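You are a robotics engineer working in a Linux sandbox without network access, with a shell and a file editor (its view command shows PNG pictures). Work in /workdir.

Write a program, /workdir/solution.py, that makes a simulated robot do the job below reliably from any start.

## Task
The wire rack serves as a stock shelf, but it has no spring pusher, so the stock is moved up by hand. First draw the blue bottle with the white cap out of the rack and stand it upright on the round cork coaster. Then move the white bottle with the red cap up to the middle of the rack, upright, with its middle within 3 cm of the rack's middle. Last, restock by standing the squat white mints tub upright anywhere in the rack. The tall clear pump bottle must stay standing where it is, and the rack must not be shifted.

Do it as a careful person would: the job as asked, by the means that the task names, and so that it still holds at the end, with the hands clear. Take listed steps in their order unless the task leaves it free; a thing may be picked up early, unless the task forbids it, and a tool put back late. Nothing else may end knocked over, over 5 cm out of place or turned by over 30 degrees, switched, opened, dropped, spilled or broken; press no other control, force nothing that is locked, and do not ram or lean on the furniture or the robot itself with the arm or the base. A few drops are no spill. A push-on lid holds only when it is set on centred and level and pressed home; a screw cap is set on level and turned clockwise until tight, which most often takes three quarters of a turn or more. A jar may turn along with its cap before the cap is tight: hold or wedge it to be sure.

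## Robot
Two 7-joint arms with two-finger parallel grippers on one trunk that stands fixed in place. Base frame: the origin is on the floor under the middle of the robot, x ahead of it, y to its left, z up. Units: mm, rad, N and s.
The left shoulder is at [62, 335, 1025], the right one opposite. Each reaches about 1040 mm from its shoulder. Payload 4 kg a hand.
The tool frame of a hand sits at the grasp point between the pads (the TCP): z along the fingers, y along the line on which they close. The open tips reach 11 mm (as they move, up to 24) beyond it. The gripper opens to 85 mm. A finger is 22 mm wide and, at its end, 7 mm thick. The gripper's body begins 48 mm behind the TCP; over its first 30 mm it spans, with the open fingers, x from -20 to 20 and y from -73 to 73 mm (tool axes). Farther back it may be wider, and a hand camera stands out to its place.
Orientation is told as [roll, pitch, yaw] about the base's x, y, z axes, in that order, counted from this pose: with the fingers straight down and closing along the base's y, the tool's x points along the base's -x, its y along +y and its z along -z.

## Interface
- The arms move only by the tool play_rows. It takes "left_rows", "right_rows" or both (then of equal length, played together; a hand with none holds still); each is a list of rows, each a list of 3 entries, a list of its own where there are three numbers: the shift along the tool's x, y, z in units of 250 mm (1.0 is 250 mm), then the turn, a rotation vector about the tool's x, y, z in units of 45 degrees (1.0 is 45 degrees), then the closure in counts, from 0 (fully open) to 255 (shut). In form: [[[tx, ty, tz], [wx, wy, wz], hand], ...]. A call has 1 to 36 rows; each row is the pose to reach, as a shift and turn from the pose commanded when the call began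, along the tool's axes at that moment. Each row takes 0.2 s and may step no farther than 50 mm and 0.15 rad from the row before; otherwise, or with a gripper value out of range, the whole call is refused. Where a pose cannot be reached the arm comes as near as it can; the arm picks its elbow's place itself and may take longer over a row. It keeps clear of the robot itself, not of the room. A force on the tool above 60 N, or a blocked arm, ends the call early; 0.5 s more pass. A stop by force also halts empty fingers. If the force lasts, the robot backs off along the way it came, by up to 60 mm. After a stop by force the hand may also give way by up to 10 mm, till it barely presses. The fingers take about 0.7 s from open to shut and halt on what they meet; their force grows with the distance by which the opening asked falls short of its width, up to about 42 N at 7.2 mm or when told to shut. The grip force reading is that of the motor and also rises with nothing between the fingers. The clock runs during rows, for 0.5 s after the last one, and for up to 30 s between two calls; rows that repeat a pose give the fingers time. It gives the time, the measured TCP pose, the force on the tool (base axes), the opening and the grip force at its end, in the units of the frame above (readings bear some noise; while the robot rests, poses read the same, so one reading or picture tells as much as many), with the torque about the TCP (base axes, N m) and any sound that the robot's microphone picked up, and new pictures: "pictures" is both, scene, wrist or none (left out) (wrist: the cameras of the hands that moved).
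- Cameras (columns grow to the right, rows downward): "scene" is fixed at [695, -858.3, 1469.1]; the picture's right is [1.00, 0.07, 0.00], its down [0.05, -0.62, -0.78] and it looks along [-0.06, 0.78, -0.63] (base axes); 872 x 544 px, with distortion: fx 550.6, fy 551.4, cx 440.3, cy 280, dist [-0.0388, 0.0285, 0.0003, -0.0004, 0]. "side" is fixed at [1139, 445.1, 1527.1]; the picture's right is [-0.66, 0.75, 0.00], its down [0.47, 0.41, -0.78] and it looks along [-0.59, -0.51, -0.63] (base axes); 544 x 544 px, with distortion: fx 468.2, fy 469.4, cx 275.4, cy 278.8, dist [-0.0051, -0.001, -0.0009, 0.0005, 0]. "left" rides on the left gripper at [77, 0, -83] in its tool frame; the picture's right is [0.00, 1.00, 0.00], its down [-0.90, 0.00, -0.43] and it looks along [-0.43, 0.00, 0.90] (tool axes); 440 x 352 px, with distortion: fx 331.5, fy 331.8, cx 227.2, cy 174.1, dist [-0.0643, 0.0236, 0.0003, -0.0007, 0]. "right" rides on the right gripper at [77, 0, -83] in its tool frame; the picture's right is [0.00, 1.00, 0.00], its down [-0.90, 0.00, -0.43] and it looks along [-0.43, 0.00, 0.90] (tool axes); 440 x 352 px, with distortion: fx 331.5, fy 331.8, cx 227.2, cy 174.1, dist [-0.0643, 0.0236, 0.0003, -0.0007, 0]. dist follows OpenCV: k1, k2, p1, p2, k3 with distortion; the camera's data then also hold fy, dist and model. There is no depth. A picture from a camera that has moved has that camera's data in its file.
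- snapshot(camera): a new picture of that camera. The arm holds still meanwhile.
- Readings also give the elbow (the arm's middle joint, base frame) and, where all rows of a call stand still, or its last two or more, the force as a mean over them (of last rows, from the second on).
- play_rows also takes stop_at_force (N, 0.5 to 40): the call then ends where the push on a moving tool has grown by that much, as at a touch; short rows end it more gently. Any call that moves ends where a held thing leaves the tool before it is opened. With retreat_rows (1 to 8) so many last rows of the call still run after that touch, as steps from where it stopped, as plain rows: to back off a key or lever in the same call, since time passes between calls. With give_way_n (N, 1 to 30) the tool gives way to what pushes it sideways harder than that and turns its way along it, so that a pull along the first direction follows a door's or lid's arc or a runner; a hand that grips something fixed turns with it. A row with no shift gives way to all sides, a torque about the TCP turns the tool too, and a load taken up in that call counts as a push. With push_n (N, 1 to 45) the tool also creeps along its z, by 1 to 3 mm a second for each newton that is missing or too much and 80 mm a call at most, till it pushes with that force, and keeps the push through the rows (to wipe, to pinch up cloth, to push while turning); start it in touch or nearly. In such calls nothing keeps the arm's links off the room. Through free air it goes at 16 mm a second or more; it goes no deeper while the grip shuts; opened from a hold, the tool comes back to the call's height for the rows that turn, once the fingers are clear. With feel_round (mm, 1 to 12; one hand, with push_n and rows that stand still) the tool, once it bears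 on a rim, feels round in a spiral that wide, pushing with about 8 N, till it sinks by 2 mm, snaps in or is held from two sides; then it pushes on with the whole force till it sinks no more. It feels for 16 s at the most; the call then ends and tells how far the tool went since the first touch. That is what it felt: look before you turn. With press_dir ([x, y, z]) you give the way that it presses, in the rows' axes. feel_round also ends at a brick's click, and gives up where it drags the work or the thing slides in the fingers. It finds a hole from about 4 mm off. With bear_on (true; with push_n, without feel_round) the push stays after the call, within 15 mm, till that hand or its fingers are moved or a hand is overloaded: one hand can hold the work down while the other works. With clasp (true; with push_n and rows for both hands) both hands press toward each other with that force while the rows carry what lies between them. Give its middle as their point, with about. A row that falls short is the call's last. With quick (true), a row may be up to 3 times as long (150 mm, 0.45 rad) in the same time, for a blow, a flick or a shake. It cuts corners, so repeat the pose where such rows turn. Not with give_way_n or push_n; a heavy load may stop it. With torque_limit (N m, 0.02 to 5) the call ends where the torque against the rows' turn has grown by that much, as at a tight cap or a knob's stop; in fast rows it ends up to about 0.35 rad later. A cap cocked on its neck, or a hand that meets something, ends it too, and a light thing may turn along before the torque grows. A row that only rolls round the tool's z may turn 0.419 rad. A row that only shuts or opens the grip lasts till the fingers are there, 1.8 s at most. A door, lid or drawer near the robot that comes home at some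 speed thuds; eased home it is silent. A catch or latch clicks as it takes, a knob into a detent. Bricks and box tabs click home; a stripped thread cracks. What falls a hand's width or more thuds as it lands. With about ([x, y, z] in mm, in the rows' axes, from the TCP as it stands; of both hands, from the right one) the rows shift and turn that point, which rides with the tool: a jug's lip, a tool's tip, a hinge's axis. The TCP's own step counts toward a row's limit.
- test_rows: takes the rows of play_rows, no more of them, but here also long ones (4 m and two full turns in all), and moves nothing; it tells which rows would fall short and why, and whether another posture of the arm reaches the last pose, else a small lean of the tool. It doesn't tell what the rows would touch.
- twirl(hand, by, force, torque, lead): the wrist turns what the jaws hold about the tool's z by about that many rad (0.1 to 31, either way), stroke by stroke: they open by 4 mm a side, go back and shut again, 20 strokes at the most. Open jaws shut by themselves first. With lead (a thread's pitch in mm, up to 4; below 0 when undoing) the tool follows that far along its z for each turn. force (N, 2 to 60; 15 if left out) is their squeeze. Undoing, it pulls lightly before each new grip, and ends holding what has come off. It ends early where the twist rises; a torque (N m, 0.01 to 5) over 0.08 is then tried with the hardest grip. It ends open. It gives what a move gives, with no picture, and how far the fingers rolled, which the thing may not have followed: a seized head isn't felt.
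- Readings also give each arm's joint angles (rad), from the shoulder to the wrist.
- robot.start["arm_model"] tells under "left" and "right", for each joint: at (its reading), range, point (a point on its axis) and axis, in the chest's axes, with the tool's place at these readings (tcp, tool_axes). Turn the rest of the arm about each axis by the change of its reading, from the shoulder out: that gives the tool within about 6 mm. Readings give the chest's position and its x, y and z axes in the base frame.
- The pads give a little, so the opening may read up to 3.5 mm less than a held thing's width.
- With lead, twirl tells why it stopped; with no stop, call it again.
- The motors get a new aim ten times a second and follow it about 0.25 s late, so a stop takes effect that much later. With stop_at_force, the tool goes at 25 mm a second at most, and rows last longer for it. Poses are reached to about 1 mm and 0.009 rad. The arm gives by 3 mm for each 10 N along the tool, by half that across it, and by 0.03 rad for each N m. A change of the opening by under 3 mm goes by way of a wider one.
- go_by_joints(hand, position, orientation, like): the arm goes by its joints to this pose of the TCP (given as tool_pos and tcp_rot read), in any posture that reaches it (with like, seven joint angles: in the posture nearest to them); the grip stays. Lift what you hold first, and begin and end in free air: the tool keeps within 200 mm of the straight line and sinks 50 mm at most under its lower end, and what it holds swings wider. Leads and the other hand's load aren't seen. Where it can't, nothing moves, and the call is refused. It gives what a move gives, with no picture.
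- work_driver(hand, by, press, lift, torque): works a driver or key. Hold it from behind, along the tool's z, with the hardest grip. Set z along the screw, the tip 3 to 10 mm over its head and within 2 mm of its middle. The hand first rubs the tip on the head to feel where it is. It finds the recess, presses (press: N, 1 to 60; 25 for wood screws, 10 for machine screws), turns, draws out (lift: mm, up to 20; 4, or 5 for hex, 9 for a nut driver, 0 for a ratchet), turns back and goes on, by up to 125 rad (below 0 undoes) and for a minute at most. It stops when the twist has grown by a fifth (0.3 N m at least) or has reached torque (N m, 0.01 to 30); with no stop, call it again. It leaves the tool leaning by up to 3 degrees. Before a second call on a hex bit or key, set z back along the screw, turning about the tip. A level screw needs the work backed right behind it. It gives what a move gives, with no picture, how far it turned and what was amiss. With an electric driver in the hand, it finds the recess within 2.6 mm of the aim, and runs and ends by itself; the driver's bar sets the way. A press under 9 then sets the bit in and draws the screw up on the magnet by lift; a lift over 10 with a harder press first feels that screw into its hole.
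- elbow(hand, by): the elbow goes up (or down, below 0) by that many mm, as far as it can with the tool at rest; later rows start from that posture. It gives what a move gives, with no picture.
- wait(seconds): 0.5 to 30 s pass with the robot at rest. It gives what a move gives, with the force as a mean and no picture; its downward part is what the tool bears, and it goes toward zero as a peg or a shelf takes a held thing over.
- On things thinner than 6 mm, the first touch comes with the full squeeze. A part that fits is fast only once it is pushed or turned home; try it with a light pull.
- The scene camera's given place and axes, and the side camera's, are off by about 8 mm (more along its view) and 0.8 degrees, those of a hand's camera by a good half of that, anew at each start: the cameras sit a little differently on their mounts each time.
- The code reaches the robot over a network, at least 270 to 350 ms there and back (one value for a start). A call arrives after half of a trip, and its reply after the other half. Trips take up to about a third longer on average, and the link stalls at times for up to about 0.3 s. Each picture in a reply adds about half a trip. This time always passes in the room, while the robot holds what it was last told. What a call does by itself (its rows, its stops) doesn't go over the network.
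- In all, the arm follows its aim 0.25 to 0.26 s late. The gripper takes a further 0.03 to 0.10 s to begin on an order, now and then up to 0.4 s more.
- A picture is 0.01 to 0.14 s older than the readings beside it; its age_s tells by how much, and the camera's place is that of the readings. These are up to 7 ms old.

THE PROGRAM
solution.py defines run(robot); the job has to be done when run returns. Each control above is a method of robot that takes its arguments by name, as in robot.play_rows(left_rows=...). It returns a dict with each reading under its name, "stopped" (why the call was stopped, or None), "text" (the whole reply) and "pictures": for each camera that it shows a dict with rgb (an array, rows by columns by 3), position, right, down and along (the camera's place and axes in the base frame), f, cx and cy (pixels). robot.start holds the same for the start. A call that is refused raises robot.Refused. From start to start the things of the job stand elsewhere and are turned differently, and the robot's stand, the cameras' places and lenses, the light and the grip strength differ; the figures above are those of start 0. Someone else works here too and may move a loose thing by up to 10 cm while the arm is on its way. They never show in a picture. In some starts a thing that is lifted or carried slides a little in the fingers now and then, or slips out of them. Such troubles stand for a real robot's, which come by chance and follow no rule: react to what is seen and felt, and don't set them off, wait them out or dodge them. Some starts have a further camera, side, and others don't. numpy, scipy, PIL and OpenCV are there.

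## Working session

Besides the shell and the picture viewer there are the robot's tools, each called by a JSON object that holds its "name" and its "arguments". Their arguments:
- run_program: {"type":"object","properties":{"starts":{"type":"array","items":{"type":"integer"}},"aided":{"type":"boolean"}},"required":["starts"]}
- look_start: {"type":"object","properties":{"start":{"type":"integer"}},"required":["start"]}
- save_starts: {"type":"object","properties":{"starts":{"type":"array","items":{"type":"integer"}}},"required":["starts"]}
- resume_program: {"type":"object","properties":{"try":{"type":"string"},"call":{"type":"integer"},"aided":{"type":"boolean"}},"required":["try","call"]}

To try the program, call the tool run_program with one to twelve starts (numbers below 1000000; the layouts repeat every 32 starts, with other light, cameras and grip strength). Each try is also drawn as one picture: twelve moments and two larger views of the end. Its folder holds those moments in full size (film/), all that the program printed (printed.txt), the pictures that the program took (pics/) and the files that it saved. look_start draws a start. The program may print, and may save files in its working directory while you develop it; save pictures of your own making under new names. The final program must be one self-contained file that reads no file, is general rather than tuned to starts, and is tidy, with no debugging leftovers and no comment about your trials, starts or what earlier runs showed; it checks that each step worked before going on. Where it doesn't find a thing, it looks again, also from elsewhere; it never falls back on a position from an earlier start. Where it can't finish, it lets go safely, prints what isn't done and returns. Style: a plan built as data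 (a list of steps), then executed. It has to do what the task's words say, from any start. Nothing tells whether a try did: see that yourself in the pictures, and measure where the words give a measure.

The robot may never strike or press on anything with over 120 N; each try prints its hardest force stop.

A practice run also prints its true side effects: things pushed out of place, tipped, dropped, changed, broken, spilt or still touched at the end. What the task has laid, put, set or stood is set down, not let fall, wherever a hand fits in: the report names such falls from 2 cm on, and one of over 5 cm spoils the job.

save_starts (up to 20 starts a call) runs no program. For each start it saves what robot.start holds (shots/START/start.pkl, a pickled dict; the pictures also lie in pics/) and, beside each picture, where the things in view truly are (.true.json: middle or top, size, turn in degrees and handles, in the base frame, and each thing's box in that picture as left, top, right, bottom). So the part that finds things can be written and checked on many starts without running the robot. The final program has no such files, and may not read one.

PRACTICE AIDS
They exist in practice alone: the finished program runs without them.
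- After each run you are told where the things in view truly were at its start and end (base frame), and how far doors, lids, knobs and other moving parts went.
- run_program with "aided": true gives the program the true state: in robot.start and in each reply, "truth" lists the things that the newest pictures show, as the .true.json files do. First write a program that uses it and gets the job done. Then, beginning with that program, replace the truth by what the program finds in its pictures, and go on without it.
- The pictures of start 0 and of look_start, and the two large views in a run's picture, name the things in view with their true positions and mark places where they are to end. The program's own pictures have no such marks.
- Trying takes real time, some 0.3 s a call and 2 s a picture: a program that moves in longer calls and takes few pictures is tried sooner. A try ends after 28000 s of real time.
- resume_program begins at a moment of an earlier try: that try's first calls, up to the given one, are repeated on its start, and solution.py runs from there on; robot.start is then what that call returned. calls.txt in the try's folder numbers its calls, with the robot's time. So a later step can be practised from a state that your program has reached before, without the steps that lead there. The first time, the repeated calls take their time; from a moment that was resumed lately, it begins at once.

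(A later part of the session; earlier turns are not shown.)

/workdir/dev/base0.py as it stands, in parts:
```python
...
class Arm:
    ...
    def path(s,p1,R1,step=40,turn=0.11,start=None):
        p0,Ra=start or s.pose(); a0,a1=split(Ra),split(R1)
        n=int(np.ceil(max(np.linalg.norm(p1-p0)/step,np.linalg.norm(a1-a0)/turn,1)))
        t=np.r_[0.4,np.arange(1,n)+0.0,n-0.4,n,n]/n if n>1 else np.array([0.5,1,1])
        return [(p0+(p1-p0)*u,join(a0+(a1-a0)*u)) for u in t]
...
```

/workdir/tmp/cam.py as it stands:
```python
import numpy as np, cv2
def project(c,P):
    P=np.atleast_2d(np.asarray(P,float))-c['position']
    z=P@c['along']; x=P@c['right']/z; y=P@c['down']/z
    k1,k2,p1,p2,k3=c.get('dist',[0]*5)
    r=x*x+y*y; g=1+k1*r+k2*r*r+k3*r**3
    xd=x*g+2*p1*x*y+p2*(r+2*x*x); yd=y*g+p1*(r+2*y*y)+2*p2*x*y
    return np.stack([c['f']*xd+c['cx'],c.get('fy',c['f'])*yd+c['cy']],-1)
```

{"name": "run_program", "arguments": {"starts": [32,35,41,52,55,56,59,60,61,62,47,57], "aided": true}}

```text
start 32: the program ran to its end; ended at 45 s after 12 calls; force stops 0; side effects: none; picture: runs/004_start32/film.png
truly, at the start (base frame, mm): hand lotion bottle middle [702.0, -214.0, 825.0], turned -90.0 degrees; coaster top [633.0, 227.0, 774.0], turned 82.0 degrees; lens cleaner bottle middle [890.0, -242.0, 827.0], turned -91.0 degrees; wire rack top [767.0, -156.0, 778.0], turned -90.0 degrees; mints tub middle [720.0, -449.0, 794.0], turned -90.0 degrees; hand gel bottle middle [827.0, -233.0, 848.0], turned -92.0 degrees; hand lotion cap middle [702.0, -214.0, 892.0], turned -90.0 degrees; gel pump middle [827.0, -226.0, 961.0], slid to -0.0 (shut 0.0, open 14.0); coaster middle [633.0, 227.0, 771.0], turned 82.0 degrees; mints cap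 middle [720.0, -449.0, 820.0], turned -90.0 degrees; gel pump collar middle [827.0, -233.0, 860.0], turned -92.0 degrees; wire rack middle [767.0, -156.0, 823.0], turned -91.0 degrees
truly, at the end (base frame, mm): hand lotion bottle middle [702.0, -214.0, 825.0], turned -90.0 degrees; coaster top [633.0, 227.0, 774.0], turned 82.0 degrees; lens cleaner bottle middle [890.0, -242.0, 827.0], turned -91.0 degrees; wire rack top [767.0, -156.0, 778.0], turned -90.0 degrees; mints tub middle [720.0, -449.0, 794.0], turned -90.0 degrees; hand gel bottle middle [827.0, -233.0, 848.0], turned -92.0 degrees; mints cap middle [720.0, -449.0, 820.0], turned -90.0 degrees; hand lotion cap middle [702.0, -214.0, 892.0], turned -90.0 degrees; coaster middle [633.0, 227.0, 771.0], turned 82.0 degrees
truly, parts that move: gel pump slides from 0 (shut) to 14 (open) mm: -0 at the start, -0 to -0 on the way, -0 at the end
left joints [-0.503, -0.035, 0.052, 1.897, -0.433, 0.799, 0.787] [44.5, 330.8, 1447.2] 5.8 None
right joints [-0.885, -0.024, -0.316, 1.885, -0.447, 0.806, 0.803] [45.8, -322.3, 1445.2] 11.7 None
left err [ 0.8 -1.3 -1.7] [0.002 0.009 0.003] [0.265, -0.065, 0.098, 2.363, -0.963, 0.01, 0.977] [35.1, 340.3, 1444.6] 16.1
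left err [-0.3  2.4  1.2] [-0.002 -0.003 -0.001] [-0.005, 0.895, 0.131, 1.04, -1.29, 1.393, 1.89] [388.6, 338.4, 1286.0] 20.9
left err [ 0.7 -1.3  2. ] [ 0.005  0.    -0.001] [0.988, 0.6, 0.721, 1.237, -0.682, 0.742, 0.45] [200.0, 131.4, 1367.9] 24.8
left err [ 0.   1.2 -2.3] [-0.003 -0.002 -0.001] [0.852, -0.208, 1.22, 1.927, -0.059, 0.73, 0.449] [14.2, 397.6, 1438.9] 29.4
right err [ 0.3 -1.4  0.7] [-0.    -0.002  0.003] [-0.375, 0.108, -0.195, 2.103, 0.073, 0.086, -0.049] [99.5, -351.1, 1439.7] 31.9
right err [ 0.1  1.4 -0.9] [-0.004  0.007 -0.011] [-1.148, 1.047, -1.248, 1.466, -0.188, 0.85, 1.485] [199.7, -661.4, 1240.4] 36.8
right err [-1.   0.4  0.8] [ 0.003 -0.003  0.004] [0.047, 0.248, -0.229, 1.686, 0.108, 0.466, -0.072] [162.2, -332.6, 1432.7] 40.9
right err [-0.4  0.   1.1] [0.002 0.002 0.003] [-0.552, -0.031, 0.005, 1.89, -0.429, 0.808, 0.782] [45.3, -329.7, 1442.7] 44.4

start 35: the program ran to its end; ended at 43 s after 12 calls; force stops 0; side effects: none; picture: runs/004_start35/film.png
truly, at the start (base frame, mm): hand lotion bottle middle [694.0, -193.0, 794.0], turned 16.0 degrees; coaster top [716.0, 253.0, 774.0], turned -70.0 degrees; lens cleaner bottle middle [841.0, -112.0, 829.0], turned -89.0 degrees; wire rack top [772.0, -121.0, 778.0], turned -90.0 degrees; mints tub middle [720.0, -386.0, 794.0], turned -90.0 degrees; hand gel bottle middle [827.0, -209.0, 851.0], turned -90.0 degrees; hand lotion cap middle [692.0, -259.0, 789.0], turned 16.0 degrees; coaster middle [716.0, 253.0, 771.0], turned -70.0 degrees
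truly, at the end (base frame, mm): hand lotion bottle middle [694.0, -193.0, 794.0], turned 16.0 degrees; coaster top [716.0, 253.0, 774.0], turned -70.0 degrees; lens cleaner bottle middle [841.0, -112.0, 829.0], turned -89.0 degrees; wire rack top [772.0, -121.0, 778.0], turned -90.0 degrees; mints tub middle [720.0, -386.0, 794.0], turned -90.0 degrees; hand gel bottle middle [827.0, -209.0, 851.0], turned -90.0 degrees; mints cap middle [720.0, -386.0, 820.0], turned -90.0 degrees; hand lotion cap middle [692.0, -259.0, 789.0], turned 16.0 degrees
truly, parts that move: gel pump slides from 0 (shut) to 14 (open) mm: -0 at the start, -0 to -0 on the way, -0 at the end
left joints [-0.51, -0.031, 0.045, 1.892, -0.428, 0.805, 0.784] [46.7, 330.2, 1445.2] 5.8 None
right joints [-0.913, -0.026, -0.346, 1.887, -0.445, 0.805, 0.798] [48.3, -322.6, 1445.8] 11.7 None
left err [-1.2  0.4 -0.2] [ 0.005 -0.001  0.008] [0.108, 0.113, -0.003, 2.18, -0.379, 0.005, 0.387] [109.9, 329.4, 1444.9] 15.3
left err [ 1.2 -0.8 -0.3] [-0.004 -0.002  0.003] [-0.513, 1.117, -1.108, 1.075, -0.208, 0.96, 1.45] [384.3, 522.6, 1216.3] 20.1
left err [1.  0.2 1.4] [ 0.     0.006 -0.011] [0.464, 0.513, -0.148, 1.276, 0.101, 0.62, -0.044] [246.1, 238.9, 1392.4] 23.9
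left err [-6.  -0.5 -0.6] [-0.004 -0.     0.001] [-0.307, -0.052, 0.246, 1.915, -0.415, 0.798, 0.773] [37.5, 331.1, 1445.5] 28.5
right err [-0.7 -1.5  0.6] [ 0.003  0.001 -0.   ] [-0.353, 0.091, -0.265, 2.124, 0.068, 0.086, -0.045] [93.6, -345.7, 1444.0] 30.9
right err [ 1.4  1.1 -1.3] [0.    0.001 0.002] [-1.079, 1.124, -1.333, 1.41, -0.04, 0.86, 1.381] [229.6, -666.5, 1212.8] 35.5
right err [0.8 0.6 0.1] [-0.004  0.001  0.   ] [0.063, 0.29, -0.284, 1.634, 0.195, 0.49, -0.148] [179.4, -327.6, 1428.9] 39.3
right err [-0.1  0.7 -1.2] [ 0.002 -0.    -0.002] [-0.611, -0.031, -0.058, 1.897, -0.429, 0.796, 0.778] [47.8, -329.0, 1448.5] 42.9

start 41: the program ran to its end; ended at 45 s after 12 calls; force stops 0; side effects: none; picture: runs/004_start41/film.png
truly, at the start (base frame, mm): hand lotion bottle middle [792.0, 82.0, 794.0], turned 19.0 degrees; coaster top [875.0, 446.0, 774.0], turned 10.0 degrees; lens cleaner bottle middle [883.0, 114.0, 805.0], turned -17.0 degrees; wire rack top [872.0, 155.0, 778.0], turned -90.0 degrees; mints tub middle [820.0, -130.0, 794.0], turned -90.0 degrees; hand gel bottle middle [932.0, 76.0, 848.0], turned -93.0 degrees
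truly, at the end (base frame, mm): hand lotion bottle middle [792.0, 82.0, 794.0], turned 19.0 degrees; coaster top [875.0, 446.0, 774.0], turned 10.0 degrees; lens cleaner bottle middle [883.0, 114.0, 805.0], turned -17.0 degrees; wire rack top [872.0, 155.0, 778.0], turned -90.0 degrees; mints tub middle [820.0, -130.0, 794.0], turned -90.0 degrees; hand gel bottle middle [932.0, 76.0, 848.0], turned -93.0 degrees
truly, parts that move: gel pump slides from 0 (shut) to 14 (open) mm: -0 at the start, -0 to -0 on the way, -0 at the end
left joints [0.565, -0.117, 1.026, 1.918, -0.241, 0.759, 0.616] [26.3, 362.1, 1442.3] 6.0 None
right joints [-0.621, -0.033, -0.068, 1.892, -0.424, 0.799, 0.773] [43.6, -324.3, 1442.6] 12.1 None
left err [ 1.5 -1.   0.8] [-0.002  0.002 -0.   ] [0.335, 0.513, 0.719, 1.703, -1.206, 0.375, 1.042] [260.9, 266.0, 1388.2] 16.0
left err [-1.   2.  -0.9] [ 0.005 -0.005  0.002] [-0.34, 0.848, 0.29, 1.164, -1.386, 1.466, 1.983] [357.0, 444.1, 1300.8] 20.6
left err [ 0.  -0.9  1.2] [-0.    -0.002  0.001] [0.688, 0.55, 0.822, 1.363, -0.757, 0.712, 0.532] [236.5, 191.5, 1379.9] 24.4
left err [-1.1  1.7  0. ] [-0.006  0.001 -0.006] [0.653, -0.133, 1.11, 1.916, -0.223, 0.763, 0.609] [25.4, 367.1, 1440.0] 28.2
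right err [-0.3  1.9 -0.6] [ 0.002 -0.001  0.003] [0.183, 0.349, -0.089, 1.778, 0.11, 0.169, -0.086] [204.0, -306.6, 1421.6] 31.7
right err [-0.8 -0.4  1.7] [-0.003  0.005 -0.002] [-0.239, 1.279, -1.173, 0.513, 0.014, 1.187, 1.299] [448.8, -432.5, 1149.1] 36.1
right err [-0.6 -0.  -0.4] [ 0.008 -0.008  0.003] [0.412, 0.799, -0.332, 0.798, 0.328, 0.82, -0.138] [337.6, -218.3, 1317.9] 39.9
right err [-0.6 -0.8  4.4] [-0.    -0.     0.004] [-0.684, -0.033, -0.12, 1.88, -0.433, 0.819, 0.789] [44.7, -325.7, 1443.0] 44.8

start 52: the program ran to its end; ended at 45 s after 12 calls; force stops 0; side effects: none; picture: runs/004_start52/film.png
truly, at the start (base frame, mm): hand lotion bottle middle [664.0, 20.0, 796.0], turned -24.0 degrees; coaster top [751.0, 373.0, 774.0], turned 125.0 degrees; lens cleaner bottle middle [784.0, 18.0, 827.0], turned -100.0 degrees; wire rack top [722.0, -73.0, 778.0], turned -90.0 degrees; mints tub middle [670.0, -358.0, 794.0], turned -90.0 degrees; hand gel bottle middle [782.0, -145.0, 848.0], turned -90.0 degrees; hand lotion cap middle [671.0, 86.0, 801.0], turned -24.0 degrees; gel pump middle [782.0, -138.0, 961.0], slid to -0.0 (shut 0.0, open 14.0); lens cleaner cap middle [778.0, 60.0, 878.0], turned -100.0 degrees; gel pump collar middle [782.0, -146.0, 860.0], turned -90.0 degrees
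truly, at the end (base frame, mm): hand lotion bottle middle [664.0, 20.0, 796.0], turned -24.0 degrees; coaster top [751.0, 373.0, 774.0], turned 125.0 degrees; lens cleaner bottle middle [784.0, 18.0, 827.0], turned -100.0 degrees; wire rack top [722.0, -73.0, 778.0], turned -90.0 degrees; mints tub middle [670.0, -358.0, 794.0], turned -90.0 degrees; hand gel bottle middle [782.0, -145.0, 848.0], turned -90.0 degrees; mints cap middle [670.0, -358.0, 820.0], turned -90.0 degrees; coaster middle [751.0, 373.0, 771.0], turned 125.0 degrees
truly, parts that move: gel pump slides from 0 (shut) to 14 (open) mm: -0 at the start, -0 to -0 on the way, -0 at the end
left joints [-0.508, -0.035, 0.047, 1.895, -0.429, 0.799, 0.78] [46.2, 325.6, 1445.3] 5.9 None
right joints [-0.766, -0.028, -0.197, 1.89, -0.449, 0.805, 0.805] [48.6, -328.0, 1445.0] 12.2 None
left err [-0.5  0.9 -0.7] [ 0.001  0.006 -0.   ] [-0.086, 0.183, -0.01, 2.087, -0.372, 0.033, 0.387] [136.2, 341.0, 1439.4] 15.8
left err [ 1.4 -0.9 -0.2] [ 0.006 -0.002  0.   ] [-0.665, 0.977, -1.0, 1.316, -0.431, 0.934, 1.635] [328.9, 548.5, 1262.5] 21.1
left err [-1.2 -1.   1.1] [-0.005 -0.004 -0.002] [0.574, 0.339, 0.047, 1.548, -0.063, 0.506, 0.061] [179.7, 255.1, 1422.2] 25.1
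left err [-0.5  2.3  1. ] [-0.    -0.     0.006] [-0.061, -0.051, 0.476, 1.904, -0.386, 0.792, 0.744] [40.5, 335.5, 1446.1] 29.3
right err [ 0.3  1.7 -0.3] [ 0.     0.007 -0.001] [-0.586, -0.026, -0.51, 2.238, -0.401, 0.098, 0.417] [45.3, -325.1, 1446.1] 31.6
right err [ 0.5 -1.3 -0.2] [-0.002 -0.005 -0.002] [-0.756, 0.721, -0.487, 1.515, -0.935, 1.162, 2.042] [256.2, -523.2, 1343.5] 36.6
right err [-0.3 -0.4  1.3] [ 0.001 -0.002  0.001] [0.56, 0.194, 0.243, 1.749, -0.162, 0.463, 0.157] [134.8, -293.8, 1437.3] 40.7
right err [-0.2  0.3  0.1] [-0.     0.003  0.   ] [0.086, -0.059, 0.606, 1.908, -0.363, 0.787, 0.721] [39.6, -336.8, 1443.6] 44.4

start 55: the program ran to its end; ended at 44 s after 12 calls; force stops 0; side effects: none; picture: runs/004_start55/film.png
truly, at the start (base frame, mm): hand lotion bottle middle [782.0, 127.0, 796.0], turned 27.0 degrees; coaster top [803.0, 541.0, 774.0], turned -67.0 degrees; lens cleaner bottle middle [892.0, -14.0, 825.0], turned -90.0 degrees; wire rack top [839.0, -9.0, 778.0], turned -90.0 degrees; mints tub middle [770.0, -264.0, 794.0], turned -90.0 degrees; hand gel bottle middle [886.0, -81.0, 848.0], turned -84.0 degrees
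truly, at the end (base frame, mm): hand lotion bottle middle [782.0, 127.0, 796.0], turned 27.0 degrees; coaster top [803.0, 541.0, 774.0], turned -67.0 degrees; lens cleaner bottle middle [892.0, -14.0, 825.0], turned -90.0 degrees; wire rack top [839.0, -9.0, 778.0], turned -90.0 degrees; mints tub middle [770.0, -264.0, 794.0], turned -90.0 degrees; hand gel bottle middle [886.0, -81.0, 848.0], turned -84.0 degrees
truly, parts that move: gel pump slides from 0 (shut) to 14 (open) mm: -0 at the start, -0 to -0 on the way, -0 at the end
left joints [-0.511, -0.035, 0.045, 1.897, -0.433, 0.799, 0.782] [44.2, 325.5, 1442.6] 6.1 None
right joints [-0.813, -0.028, -0.253, 1.885, -0.433, 0.805, 0.785] [47.7, -323.8, 1443.9] 12.0 None
left err [-1.6 -0.1 -1.9] [ 0.001  0.002 -0.   ] [-0.23, 0.344, 0.072, 1.864, -0.365, 0.098, 0.365] [198.6, 366.0, 1418.8] 15.3
left err [ 1.2 -0.1  0.6] [ 0.003 -0.002 -0.005] [-0.581, 1.026, -0.836, 1.042, -0.497, 1.031, 1.602] [355.7, 532.8, 1249.4] 20.7
left err [-0.8 -1.1  0.9] [0.002 0.001 0.003] [0.447, 0.517, 0.066, 1.267, -0.072, 0.616, 0.058] [252.2, 243.6, 1390.4] 24.5
left err [ 1.   0.2 -3.3] [-0.002  0.003 -0.001] [-0.215, -0.037, 0.326, 1.906, -0.407, 0.789, 0.761] [46.8, 333.1, 1446.3] 28.6
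right err [1.3 1.1 0. ] [ 0.004  0.002 -0.   ] [0.014, 0.199, -0.08, 1.988, 0.021, 0.11, -0.009] [143.9, -332.1, 1436.8] 31.4
right err [-1.6 -1.9 -0.2] [ 0.    -0.005 -0.002] [-0.723, 1.178, -1.258, 1.084, -0.019, 0.946, 1.346] [342.8, -594.3, 1188.8] 35.8
right err [-0.3 -0.1  1.2] [ 0.001 -0.002  0.002] [0.23, 0.517, -0.26, 1.288, 0.234, 0.611, -0.148] [261.1, -287.4, 1392.3] 39.6
right err [-0.7  1.1 -0.1] [-0.     0.    -0.002] [-0.6, -0.035, -0.049, 1.895, -0.426, 0.799, 0.775] [45.6, -323.5, 1445.3] 43.7

start 56: the program ran to its end; ended at 45 s after 12 calls; force stops 0; side effects: none; picture: runs/004_start56/film.png
truly, at the start (base frame, mm): hand lotion bottle middle [802.0, 103.0, 825.0], turned -90.0 degrees; coaster top [860.0, 460.0, 774.0], turned -11.0 degrees; lens cleaner bottle middle [941.0, 102.0, 825.0], turned -88.0 degrees; wire rack top [872.0, 103.0, 778.0], turned -90.0 degrees; mints tub middle [820.0, -182.0, 794.0], turned -90.0 degrees; hand gel bottle middle [855.0, 197.0, 811.0], turned -85.0 degrees; gel pump middle [744.0, 217.0, 797.0], slid to -0.0 (shut 0.0, open 14.0); hand lotion cap middle [802.0, 103.0, 892.0], turned -90.0 degrees; gel pump collar middle [843.0, 198.0, 809.0], turned -85.0 degrees; mints cap middle [820.0, -182.0, 820.0], turned -90.0 degrees
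truly, at the end (base frame, mm): hand lotion bottle middle [802.0, 103.0, 825.0], turned -90.0 degrees; coaster top [860.0, 460.0, 774.0], turned -11.0 degrees; lens cleaner bottle middle [941.0, 102.0, 825.0], turned -88.0 degrees; wire rack top [872.0, 103.0, 778.0], turned -90.0 degrees; mints tub middle [820.0, -182.0, 794.0], turned -90.0 degrees; hand gel bottle middle [855.0, 197.0, 811.0], turned -85.0 degrees
truly, parts that move: gel pump slides from 0 (shut) to 14 (open) mm: -0 at the start, -0 to -0 on the way, -0 at the end
left joints [-0.782, -0.024, -0.222, 1.883, -0.435, 0.81, 0.791] [47.5, 325.5, 1443.1] 6.3 None
right joints [-0.597, -0.031, -0.038, 1.89, -0.433, 0.806, 0.785] [47.5, -324.8, 1445.6] 12.1 None
left err [ 1.2  3.1 -0.4] [ 0.003 -0.     0.004] [-0.152, 0.424, 0.028, 1.731, -0.136, 0.141, 0.14] [229.9, 364.4, 1409.9] 16.0
left err [-1.  -2.5  2.2] [-0.004 -0.002  0.002] [-0.808, 1.11, -1.108, 1.086, -0.211, 0.953, 1.447] [311.4, 605.8, 1217.8] 20.8
left err [-1.9 -0.3 -0.8] [-0.     0.    -0.006] [0.19, 0.504, -0.126, 1.3, 0.099, 0.595, -0.054] [260.6, 296.7, 1396.4] 24.6
left err [ 0.4 -0.2 -0.1] [-0.003 -0.     0.003] [-0.536, -0.031, 0.016, 1.894, -0.424, 0.799, 0.771] [46.5, 328.4, 1447.8] 28.4
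right err [ 0.3  0.6 -1.1] [-0.004 -0.004  0.003] [0.126, 0.326, -0.075, 1.817, 0.103, 0.152, -0.079] [195.4, -319.8, 1423.3] 31.6
right err [ 0.8 -1.7 -1.2] [ 0.003  0.003 -0.001] [-0.384, 1.255, -1.201, 0.688, 0.01, 1.107, 1.311] [426.5, -487.8, 1164.0] 36.2
right err [-0.1  0.8  2.2] [-0.002  0.004 -0.002] [0.361, 0.731, -0.305, 0.909, 0.304, 0.791, -0.15] [319.5, -237.7, 1338.2] 40.1
right err [-1.2 -0.5 -3.7] [ 0.    -0.004  0.002] [-0.644, -0.03, -0.08, 1.906, -0.447, 0.789, 0.805] [44.0, -325.2, 1445.6] 44.7

start 59: the program ran to its end; ended at 45 s after 12 calls; force stops 0; side effects: none; picture: runs/004_start59/film.png
truly, at the start (base frame, mm): hand lotion bottle middle [841.0, 88.0, 795.0], turned 172.0 degrees; coaster top [818.0, 557.0, 774.0], turned 27.0 degrees; lens cleaner bottle middle [942.0, 179.0, 825.0], turned -90.0 degrees; wire rack top [877.0, 97.0, 778.0], turned -90.0 degrees; mints tub middle [820.0, -196.0, 794.0], turned -90.0 degrees; hand gel bottle middle [915.0, 1.0, 843.0], turned -73.0 degrees
truly, at the end (base frame, mm): hand lotion bottle middle [841.0, 88.0, 795.0], turned 172.0 degrees; coaster top [818.0, 557.0, 774.0], turned 27.0 degrees; lens cleaner bottle middle [942.0, 179.0, 825.0], turned -90.0 degrees; wire rack top [877.0, 97.0, 778.0], turned -90.0 degrees; mints tub middle [820.0, -196.0, 794.0], turned -90.0 degrees; hand gel bottle middle [915.0, 1.0, 843.0], turned -73.0 degrees
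truly, parts that move: gel pump slides from 0 (shut) to 14 (open) mm: -0 at the start, -0 to -0 on the way, -0 at the end
left joints [-1.344, -0.023, -0.759, 1.878, -0.468, 0.812, 0.829] [53.2, 317.4, 1445.8] 5.8 None
right joints [-0.574, -0.031, -0.016, 1.894, -0.435, 0.803, 0.789] [46.1, -326.8, 1444.8] 11.9 None
left err [-1.  -1.7 -2.9] [-0.002  0.007  0.002] [-0.347, 0.387, -0.07, 1.796, 0.173, 0.124, -0.157] [206.8, 387.9, 1413.4] 15.6
left err [0.6 2.2 1.7] [ 0.001  0.002 -0.001] [-0.812, 1.206, -1.307, 1.035, 0.059, 0.972, 1.293] [323.2, 620.8, 1177.6] 20.8
left err [ 0.2  0.9 -1.1] [-0.002 -0.006 -0.002] [0.091, 0.539, -0.311, 1.269, 0.291, 0.614, -0.185] [274.3, 315.9, 1388.0] 24.6
left err [-2.6 -0.7  1.5] [-0.     0.001  0.004] [-0.775, -0.035, -0.211, 1.888, -0.435, 0.812, 0.785] [45.1, 324.6, 1443.8] 28.6
right err [ 3.2 -0.1 -0.2] [ 0.001  0.002 -0.005] [0.154, 0.323, -0.016, 1.812, -0.017, 0.164, 0.024] [191.2, -315.4, 1423.2] 31.9
right err [-1.1  0.5 -0.3] [-0.005 -0.002 -0.004] [-0.379, 1.218, -1.093, 0.698, -0.105, 1.098, 1.354] [419.3, -484.6, 1176.3] 36.5
right err [-0.9 -1.4  1.5] [ 0.006 -0.001  0.008] [0.379, 0.716, -0.216, 0.93, 0.195, 0.759, -0.084] [320.4, -233.4, 1342.9] 40.3
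right err [-2.5  1.6  1.5] [-0.007 -0.001 -0.005] [-0.506, -0.045, 0.038, 1.901, -0.408, 0.796, 0.756] [42.5, -326.7, 1442.6] 44.9

start 60: the program ran to its end; ended at 45 s after 12 calls; force stops 0; side effects: none; picture: runs/004_start60/film.png
truly, at the start (base frame, mm): hand lotion bottle middle [760.0, -57.0, 794.0], turned 17.0 degrees; coaster top [883.0, 310.0, 774.0], turned -57.0 degrees; lens cleaner bottle middle [878.0, -58.0, 796.0], turned 7.0 degrees; wire rack top [822.0, -134.0, 778.0], turned -90.0 degrees; mints tub middle [770.0, -419.0, 794.0], turned -90.0 degrees; hand gel bottle middle [876.0, -217.0, 848.0], turned -89.0 degrees
truly, at the end (base frame, mm): hand lotion bottle middle [760.0, -57.0, 794.0], turned 17.0 degrees; coaster top [883.0, 310.0, 774.0], turned -57.0 degrees; lens cleaner bottle middle [878.0, -58.0, 796.0], turned 7.0 degrees; wire rack top [822.0, -134.0, 778.0], turned -90.0 degrees; mints tub middle [770.0, -419.0, 794.0], turned -90.0 degrees; hand gel bottle middle [876.0, -217.0, 848.0], turned -89.0 degrees; mints cap middle [770.0, -419.0, 820.0], turned -90.0 degrees
truly, parts that move: gel pump slides from 0 (shut) to 14 (open) mm: -0 at the start, -0 to -0 on the way, -0 at the end
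left joints [-0.524, -0.035, 0.031, 1.897, -0.429, 0.799, 0.78] [46.5, 325.3, 1446.3] 6.1 None
right joints [-0.942, -0.026, -0.375, 1.888, -0.447, 0.801, 0.801] [47.1, -319.3, 1444.4] 12.1 None
left err [ 1.   0.9 -0.4] [ 0.001  0.005 -0.002] [0.051, 0.449, 0.052, 1.684, -0.204, 0.171, 0.204] [243.2, 326.8, 1403.8] 16.4
left err [-0.7 -1.1 -0.9] [-0.002  0.002  0.006] [-0.377, 1.131, -0.951, 0.867, -0.316, 1.045, 1.466] [408.6, 476.3, 1207.6] 21.5
left err [-0.2 -0.2  0.4] [ 0.001 -0.005 -0.004] [0.518, 0.625, -0.044, 1.084, 0.031, 0.682, -0.002] [271.9, 212.1, 1366.9] 25.4
left err [ 0.   0.3 -0.6] [-0.002 -0.002 -0.005] [-0.25, -0.042, 0.297, 1.904, -0.414, 0.794, 0.771] [42.7, 332.4, 1444.6] 30.0
right err [1.3 0.6 0.8] [ 0.003  0.005 -0.002] [-0.192, 0.204, -0.07, 1.977, 0.042, 0.122, -0.03] [141.5, -353.0, 1434.1] 32.5
right err [-0.7  0.1 -1.7] [ 0.003  0.001 -0.001] [-1.002, 1.136, -1.285, 1.283, -0.054, 0.887, 1.375] [255.6, -654.6, 1208.6] 37.2
right err [-0.5 -0.4  1.6] [-0.    -0.004  0.006] [0.059, 0.384, -0.267, 1.497, 0.204, 0.529, -0.141] [216.4, -327.4, 1415.1] 41.0
right err [-1.9 -0.2  0.3] [-0.002  0.    -0.003] [-0.677, -0.035, -0.117, 1.895, -0.433, 0.801, 0.785] [43.3, -326.2, 1445.3] 44.7

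start 61: the program ran to its end; ended at 45 s after 12 calls; force stops 0; side effects: none; picture: runs/004_start61/film.png
truly, at the start (base frame, mm): hand lotion bottle middle [752.0, 223.0, 825.0], turned -90.0 degrees; coaster top [739.0, 712.0, 774.0], turned -164.0 degrees; lens cleaner bottle middle [884.0, 254.0, 827.0], turned -100.0 degrees; wire rack top [822.0, 163.0, 778.0], turned -90.0 degrees; mints tub middle [770.0, -72.0, 794.0], turned -90.0 degrees; hand gel bottle middle [890.0, 56.0, 812.0], turned -118.0 degrees; hand lotion cap middle [752.0, 223.0, 892.0], turned -90.0 degrees
truly, at the end (base frame, mm): hand lotion bottle middle [752.0, 223.0, 825.0], turned -90.0 degrees; coaster top [739.0, 712.0, 774.0], turned -164.0 degrees; lens cleaner bottle middle [884.0, 254.0, 827.0], turned -100.0 degrees; wire rack top [822.0, 163.0, 778.0], turned -90.0 degrees; mints tub middle [770.0, -72.0, 794.0], turned -90.0 degrees; hand gel bottle middle [890.0, 56.0, 812.0], turned -118.0 degrees; hand lotion cap middle [752.0, 223.0, 892.0], turned -90.0 degrees
truly, parts that move: gel pump slides from 0 (shut) to 14 (open) mm: -0 at the start, -0 to -0 on the way, -0 at the end
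left joints [0.278, -0.072, 0.789, 1.911, -0.342, 0.78, 0.705] [38.3, 343.7, 1443.6] 6.3 None
right joints [-0.675, -0.031, -0.117, 1.897, -0.438, 0.796, 0.791] [47.1, -327.6, 1445.1] 12.1 None
left err [-1.9 -0.5  1. ] [-0.     0.003 -0.002] [-0.105, 0.38, 0.559, 1.852, -1.152, 0.244, 1.075] [217.5, 351.4, 1413.6] 15.9
left err [ 2.6 -0.1 -2.1] [ 0.005 -0.002  0.008] [-0.466, 0.759, 0.11, 1.332, -1.265, 1.391, 2.061] [316.3, 465.0, 1328.7] 21.3
left err [-0.9  0.4  0.1] [-0.003 -0.001 -0.007] [0.689, 0.4, 0.71, 1.548, -0.618, 0.595, 0.504] [192.4, 227.1, 1412.8] 25.1
left err [-0.5  0.8  1.8] [ 0.002 -0.004  0.001] [0.531, -0.115, 0.997, 1.916, -0.251, 0.761, 0.625] [27.5, 359.7, 1444.9] 28.6
right err [-0.3  0.6 -1.4] [ 0.005  0.008 -0.001] [0.25, 0.29, -0.11, 1.866, 0.117, 0.148, -0.098] [175.4, -305.3, 1430.1] 32.0
right err [ 1.7 -1.5  2. ] [-0.003 -0.006  0.002] [-0.344, 1.258, -1.283, 0.756, 0.094, 1.079, 1.281] [431.5, -475.5, 1160.4] 36.4
right err [-3.2  1.6  1.6] [-0.    -0.002 -0.003] [0.412, 0.691, -0.361, 1.002, 0.367, 0.747, -0.202] [305.5, -228.5, 1352.3] 40.2
right err [ 3.3 -0.3 -0.1] [0.003 0.005 0.003] [-0.686, -0.019, -0.133, 1.88, -0.428, 0.806, 0.777] [52.5, -328.6, 1445.8] 45.0

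start 62: the program ran to its end; ended at 45 s after 12 calls; force stops 0; side effects: none; picture: runs/004_start62/film.png
truly, at the start (base frame, mm): hand lotion bottle middle [666.0, -20.0, 800.0], turned 120.0 degrees; coaster top [707.0, 398.0, 774.0], turned -96.0 degrees; lens cleaner bottle middle [953.0, -100.0, 825.0], turned -90.0 degrees; wire rack top [778.0, -40.0, 778.0], turned -90.0 degrees; mints tub middle [770.0, -350.0, 794.0], turned -90.0 degrees; hand gel bottle middle [955.0, -191.0, 848.0], turned -90.0 degrees; hand lotion cap middle [610.0, -54.0, 788.0], turned 120.0 degrees
truly, at the end (base frame, mm): hand lotion bottle middle [666.0, -20.0, 800.0], turned 120.0 degrees; coaster top [707.0, 398.0, 774.0], turned -96.0 degrees; lens cleaner bottle middle [953.0, -100.0, 825.0], turned -90.0 degrees; wire rack top [778.0, -40.0, 778.0], turned -90.0 degrees; mints tub middle [770.0, -350.0, 794.0], turned -90.0 degrees; hand gel bottle middle [955.0, -191.0, 848.0], turned -90.0 degrees; coaster middle [707.0, 398.0, 771.0], turned -96.0 degrees; mints cap middle [770.0, -350.0, 820.0], turned -90.0 degrees
truly, parts that move: gel pump slides from 0 (shut) to 14 (open) mm: -0 at the start, -0 to -0 on the way, -0 at the end
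left joints [-0.442, -0.037, 0.108, 1.897, -0.419, 0.798, 0.773] [42.4, 328.0, 1445.2] 6.4 None
right joints [-0.871, -0.026, -0.312, 1.883, -0.431, 0.806, 0.778] [47.0, -323.8, 1444.7] 12.4 None
left err [ 0.7 -0.  -0.8] [-0.001 -0.     0.003] [-0.234, 0.101, -0.126, 2.199, -0.56, -0.002, 0.574] [99.7, 343.3, 1442.7] 15.8
left err [-0.9 -0.4  0.4] [ 0.002  0.001 -0.   ] [-0.611, 0.956, -0.833, 1.215, -0.569, 1.0, 1.689] [332.6, 532.7, 1272.5] 21.0
left err [-0.9  0.2  0.8] [ 0.001 -0.001 -0.005] [0.567, 0.415, 0.152, 1.435, -0.159, 0.555, 0.138] [206.2, 242.1, 1407.3] 25.1
left err [-0.8 -0.1 -2. ] [-0.004 -0.002  0.003] [-0.026, -0.054, 0.508, 1.916, -0.393, 0.782, 0.749] [38.8, 334.2, 1442.4] 29.3
right err [-0.4 -0.1 -0.4] [ 0.001 -0.001  0.005] [-0.159, 0.192, -0.133, 2.004, 0.077, 0.099, -0.051] [136.6, -349.2, 1437.7] 32.1
right err [-0.1  0.   0.5] [ 0.002 -0.003 -0.003] [-0.904, 1.134, -1.311, 1.321, -0.038, 0.874, 1.368] [286.7, -634.7, 1207.1] 36.9
right err [0.  0.3 0.3] [-0.001  0.003  0.004] [0.202, 0.358, -0.246, 1.531, 0.18, 0.525, -0.127] [205.6, -303.5, 1416.8] 40.8
right err [-0.8  0.7 -1. ] [-0.002 -0.    -0.001] [-0.524, -0.035, 0.028, 1.901, -0.424, 0.794, 0.777] [44.0, -326.7, 1443.8] 44.6

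start 47: the program ran to its end; ended at 45 s after 12 calls; force stops 0; side effects: none; picture: runs/004_start47/film.png
truly, at the start (base frame, mm): hand lotion bottle middle [872.0, -16.0, 825.0], turned -92.0 degrees; coaster top [779.0, 532.0, 774.0], turned -81.0 degrees; lens cleaner bottle middle [971.0, -15.0, 825.0], turned -90.0 degrees; wire rack top [831.0, -15.0, 778.0], turned -90.0 degrees; mints tub middle [849.0, -300.0, 794.0], turned -90.0 degrees; hand gel bottle middle [1007.0, -96.0, 848.0], turned -90.0 degrees
truly, at the end (base frame, mm): hand lotion bottle middle [872.0, -16.0, 825.0], turned -92.0 degrees; coaster top [779.0, 532.0, 774.0], turned -81.0 degrees; lens cleaner bottle middle [971.0, -15.0, 825.0], turned -90.0 degrees; wire rack top [831.0, -15.0, 778.0], turned -90.0 degrees; mints tub middle [849.0, -300.0, 794.0], turned -90.0 degrees; hand gel bottle middle [1007.0, -96.0, 848.0], turned -90.0 degrees; coaster middle [779.0, 532.0, 771.0], turned -81.0 degrees
truly, parts that move: gel pump slides from 0 (shut) to 14 (open) mm: -0 at the start, -0 to -0 on the way, -0 at the end
left joints [-0.794, -0.026, -0.234, 1.888, -0.438, 0.801, 0.789] [48.2, 323.2, 1443.1] 6.6 None
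right joints [-0.843, -0.023, -0.281, 1.881, -0.435, 0.812, 0.789] [44.5, -327.8, 1446.0] 12.5 None
left err [-0.5 -2.1 -0.9] [-0.005  0.005 -0.003] [-0.295, 0.295, -0.017, 1.934, -0.113, 0.073, 0.124] [179.2, 373.4, 1427.0] 16.1
left err [1.3 1.9 0.8] [ 0.004 -0.006  0.004] [-0.658, 1.121, -1.121, 1.068, -0.183, 0.96, 1.438] [352.7, 565.8, 1211.7] 21.5
left err [-1.8 -1.5  0.4] [-0.003  0.002  0.   ] [0.332, 0.511, -0.143, 1.285, 0.119, 0.607, -0.073] [256.7, 268.7, 1393.1] 25.3
left err [2.1 0.7 1.1] [-0.001 -0.002 -0.006] [-0.45, -0.03, 0.105, 1.888, -0.431, 0.805, 0.787] [46.3, 329.1, 1445.0] 29.6
right err [ 4.3  0.5 -0.2] [ 0.003 -0.007 -0.005] [-0.019, 0.363, -0.07, 1.759, 0.113, 0.169, -0.099] [209.8, -338.8, 1416.7] 32.6
right err [-4.3 -1.5  1.3] [-0.     0.005  0.002] [-0.756, 1.176, -1.288, 1.124, 0.009, 0.941, 1.319] [334.5, -602.0, 1191.1] 37.3
right err [-0.4  0.6  1. ] [-0.001 -0.002 -0.001] [0.204, 0.497, -0.297, 1.325, 0.272, 0.6, -0.182] [256.1, -295.5, 1395.4] 41.2
right err [ 0.4 -1.4 -0.1] [0.002 0.    0.003] [-0.661, -0.024, -0.098, 1.887, -0.44, 0.808, 0.798] [49.2, -329.2, 1445.5] 45.3

start 57: the program ran to its end; ended at 45 s after 12 calls; force stops 0; side effects: none; picture: runs/004_start57/film.png
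truly, at the start (base frame, mm): hand lotion bottle middle [648.0, -15.0, 825.0], turned -90.0 degrees; coaster top [783.0, 295.0, 774.0], turned 130.0 degrees; lens cleaner bottle middle [824.0, -15.0, 825.0], turned -91.0 degrees; wire rack top [698.0, -15.0, 778.0], turned -90.0 degrees; mints tub middle [666.0, -300.0, 794.0], turned -90.0 degrees; hand gel bottle middle [661.0, -95.0, 809.0], turned -89.0 degrees; hand lotion cap middle [648.0, -15.0, 892.0], turned -90.0 degrees; gel pump middle [550.0, -77.0, 795.0], slid to -0.0 (shut 0.0, open 14.0); gel pump collar middle [649.0, -94.0, 807.0], turned -89.0 degrees; mints cap middle [666.0, -300.0, 820.0], turned -90.0 degrees
truly, at the end (base frame, mm): hand lotion bottle middle [648.0, -15.0, 825.0], turned -90.0 degrees; coaster top [783.0, 295.0, 774.0], turned 130.0 degrees; lens cleaner bottle middle [824.0, -15.0, 825.0], turned -91.0 degrees; wire rack top [698.0, -15.0, 778.0], turned -90.0 degrees; mints tub middle [666.0, -300.0, 794.0], turned -90.0 degrees; hand gel bottle middle [661.0, -95.0, 809.0], turned -89.0 degrees; mints cap middle [666.0, -300.0, 820.0], turned -90.0 degrees
truly, parts that move: gel pump slides from 0 (shut) to 14 (open) mm: -0 at the start, -0 to -0 on the way, -0 at the end
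left joints [-0.48, -0.033, 0.07, 1.892, -0.419, 0.805, 0.773] [44.8, 328.5, 1446.3] 6.2 None
right joints [-0.745, -0.028, -0.185, 1.892, -0.438, 0.798, 0.787] [48.7, -323.4, 1445.3] 12.5 None
left err [ 0.2  0.5 -1. ] [ 0.    -0.003  0.004] [0.047, 0.25, 0.01, 2.007, -0.291, 0.038, 0.298] [163.5, 328.7, 1433.4] 16.6
left err [0.7 0.2 0.7] [ 0.001 -0.002  0.002] [-0.887, 1.011, -1.183, 1.463, -0.284, 0.878, 1.571] [275.6, 608.6, 1252.5] 21.5
left err [-0.5  0.5  1.7] [ 0.002  0.    -0.002] [0.356, 0.237, -0.162, 1.689, 0.077, 0.475, -0.049] [154.0, 301.9, 1431.7] 25.4
left err [-0.1 -0.4 -3. ] [ 0.    -0.    -0.004] [-0.279, -0.038, 0.265, 1.909, -0.417, 0.787, 0.775] [43.6, 332.4, 1444.2] 29.5
right err [-1.2  0.1 -0.1] [-0.002  0.004  0.004] [-0.492, -0.042, -0.494, 2.251, -0.599, 0.105, 0.623] [41.5, -328.1, 1443.7] 32.0
right err [0.6 0.3 0.9] [ 0.    -0.006  0.001] [-0.623, 0.707, -0.417, 1.513, -0.977, 1.194, 2.065] [276.1, -494.5, 1346.6] 36.8
right err [ 0.3 -0.1  0.3] [ 0.005  0.001 -0.005] [0.642, 0.199, 0.239, 1.744, -0.168, 0.463, 0.155] [133.3, -283.5, 1437.0] 41.0
right err [ 0.8 -0.7  2.1] [-0.002 -0.     0.002] [0.141, -0.063, 0.66, 1.906, -0.354, 0.785, 0.717] [38.5, -341.3, 1446.6] 44.9
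```

```bash
cd /workdir; cat > tmp/ds.py <<'E'
import sys,pickle,glob,re; sys.path.insert(0,'/workdir/tmp')
import numpy as np, cv2
from cam import project
STARTS=[32,35,41,52,55,56,59,60,61,62,47,57]
def load(s):
    log=pickle.load(open(f'/workdir/runs/004_start{s}/log.pkl','rb'))
    V=[];T={};st={}
    for i,r in enumerate(log):
        st.update({k:v for k,v in r.items() if k.startswith(('left_','right_'))})
        for t in r['truth']: T.setdefault(t['name']+('_top' if 'top' in t else ''),t)
        for c,p in r['pictures'].items(): V.append((c,p,dict(st),i))
    return log[0],V,T
E
cat > tmp/x.py <<'E'
from ds import *
rows=[]
for s,idx in ((32,(7,4)),(59,(8,11))):
    S,V,T=load(s)
    for i in idx:
        c,p,_,_=V[i]; im=p['rgb'].astype(np.float32)
        if c in('scene','side'):
            u=project(p,T['wire rack_top']['top'])[0].astype(int); im=im[max(u[1]-176,0):,max(u[0]-220,0):][:352,:440]; im=cv2.copyMakeBorder(im,0,352-im.shape[0],0,440-im.shape[1],0)
        g=cv2.GaussianBlur(im,(0,0),0.7); L=np.log(g+12)
        ch=L[...,2]-L[...,0]
        k=cv2.getStructuringElement(cv2.MORPH_ELLIPSE,(9,9))
        th=cv2.morphologyEx(ch,cv2.MORPH_TOPHAT,k)
        sh=lambda a,lo,hi: np.repeat(np.clip((a-lo)/(hi-lo)*255,0,255)[...,None],3,2)
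        rows.append(np.hstack([im,sh(ch,-1.5,0.5),sh(th,0,0.7),sh(L[...,1]-L[...,0],-1.2,0.3)]))
cv2.imwrite('tmp/a.png',np.vstack(rows).astype(np.uint8)[...,::-1])
E
python3 tmp/x.py
```

```text
(no output)
```

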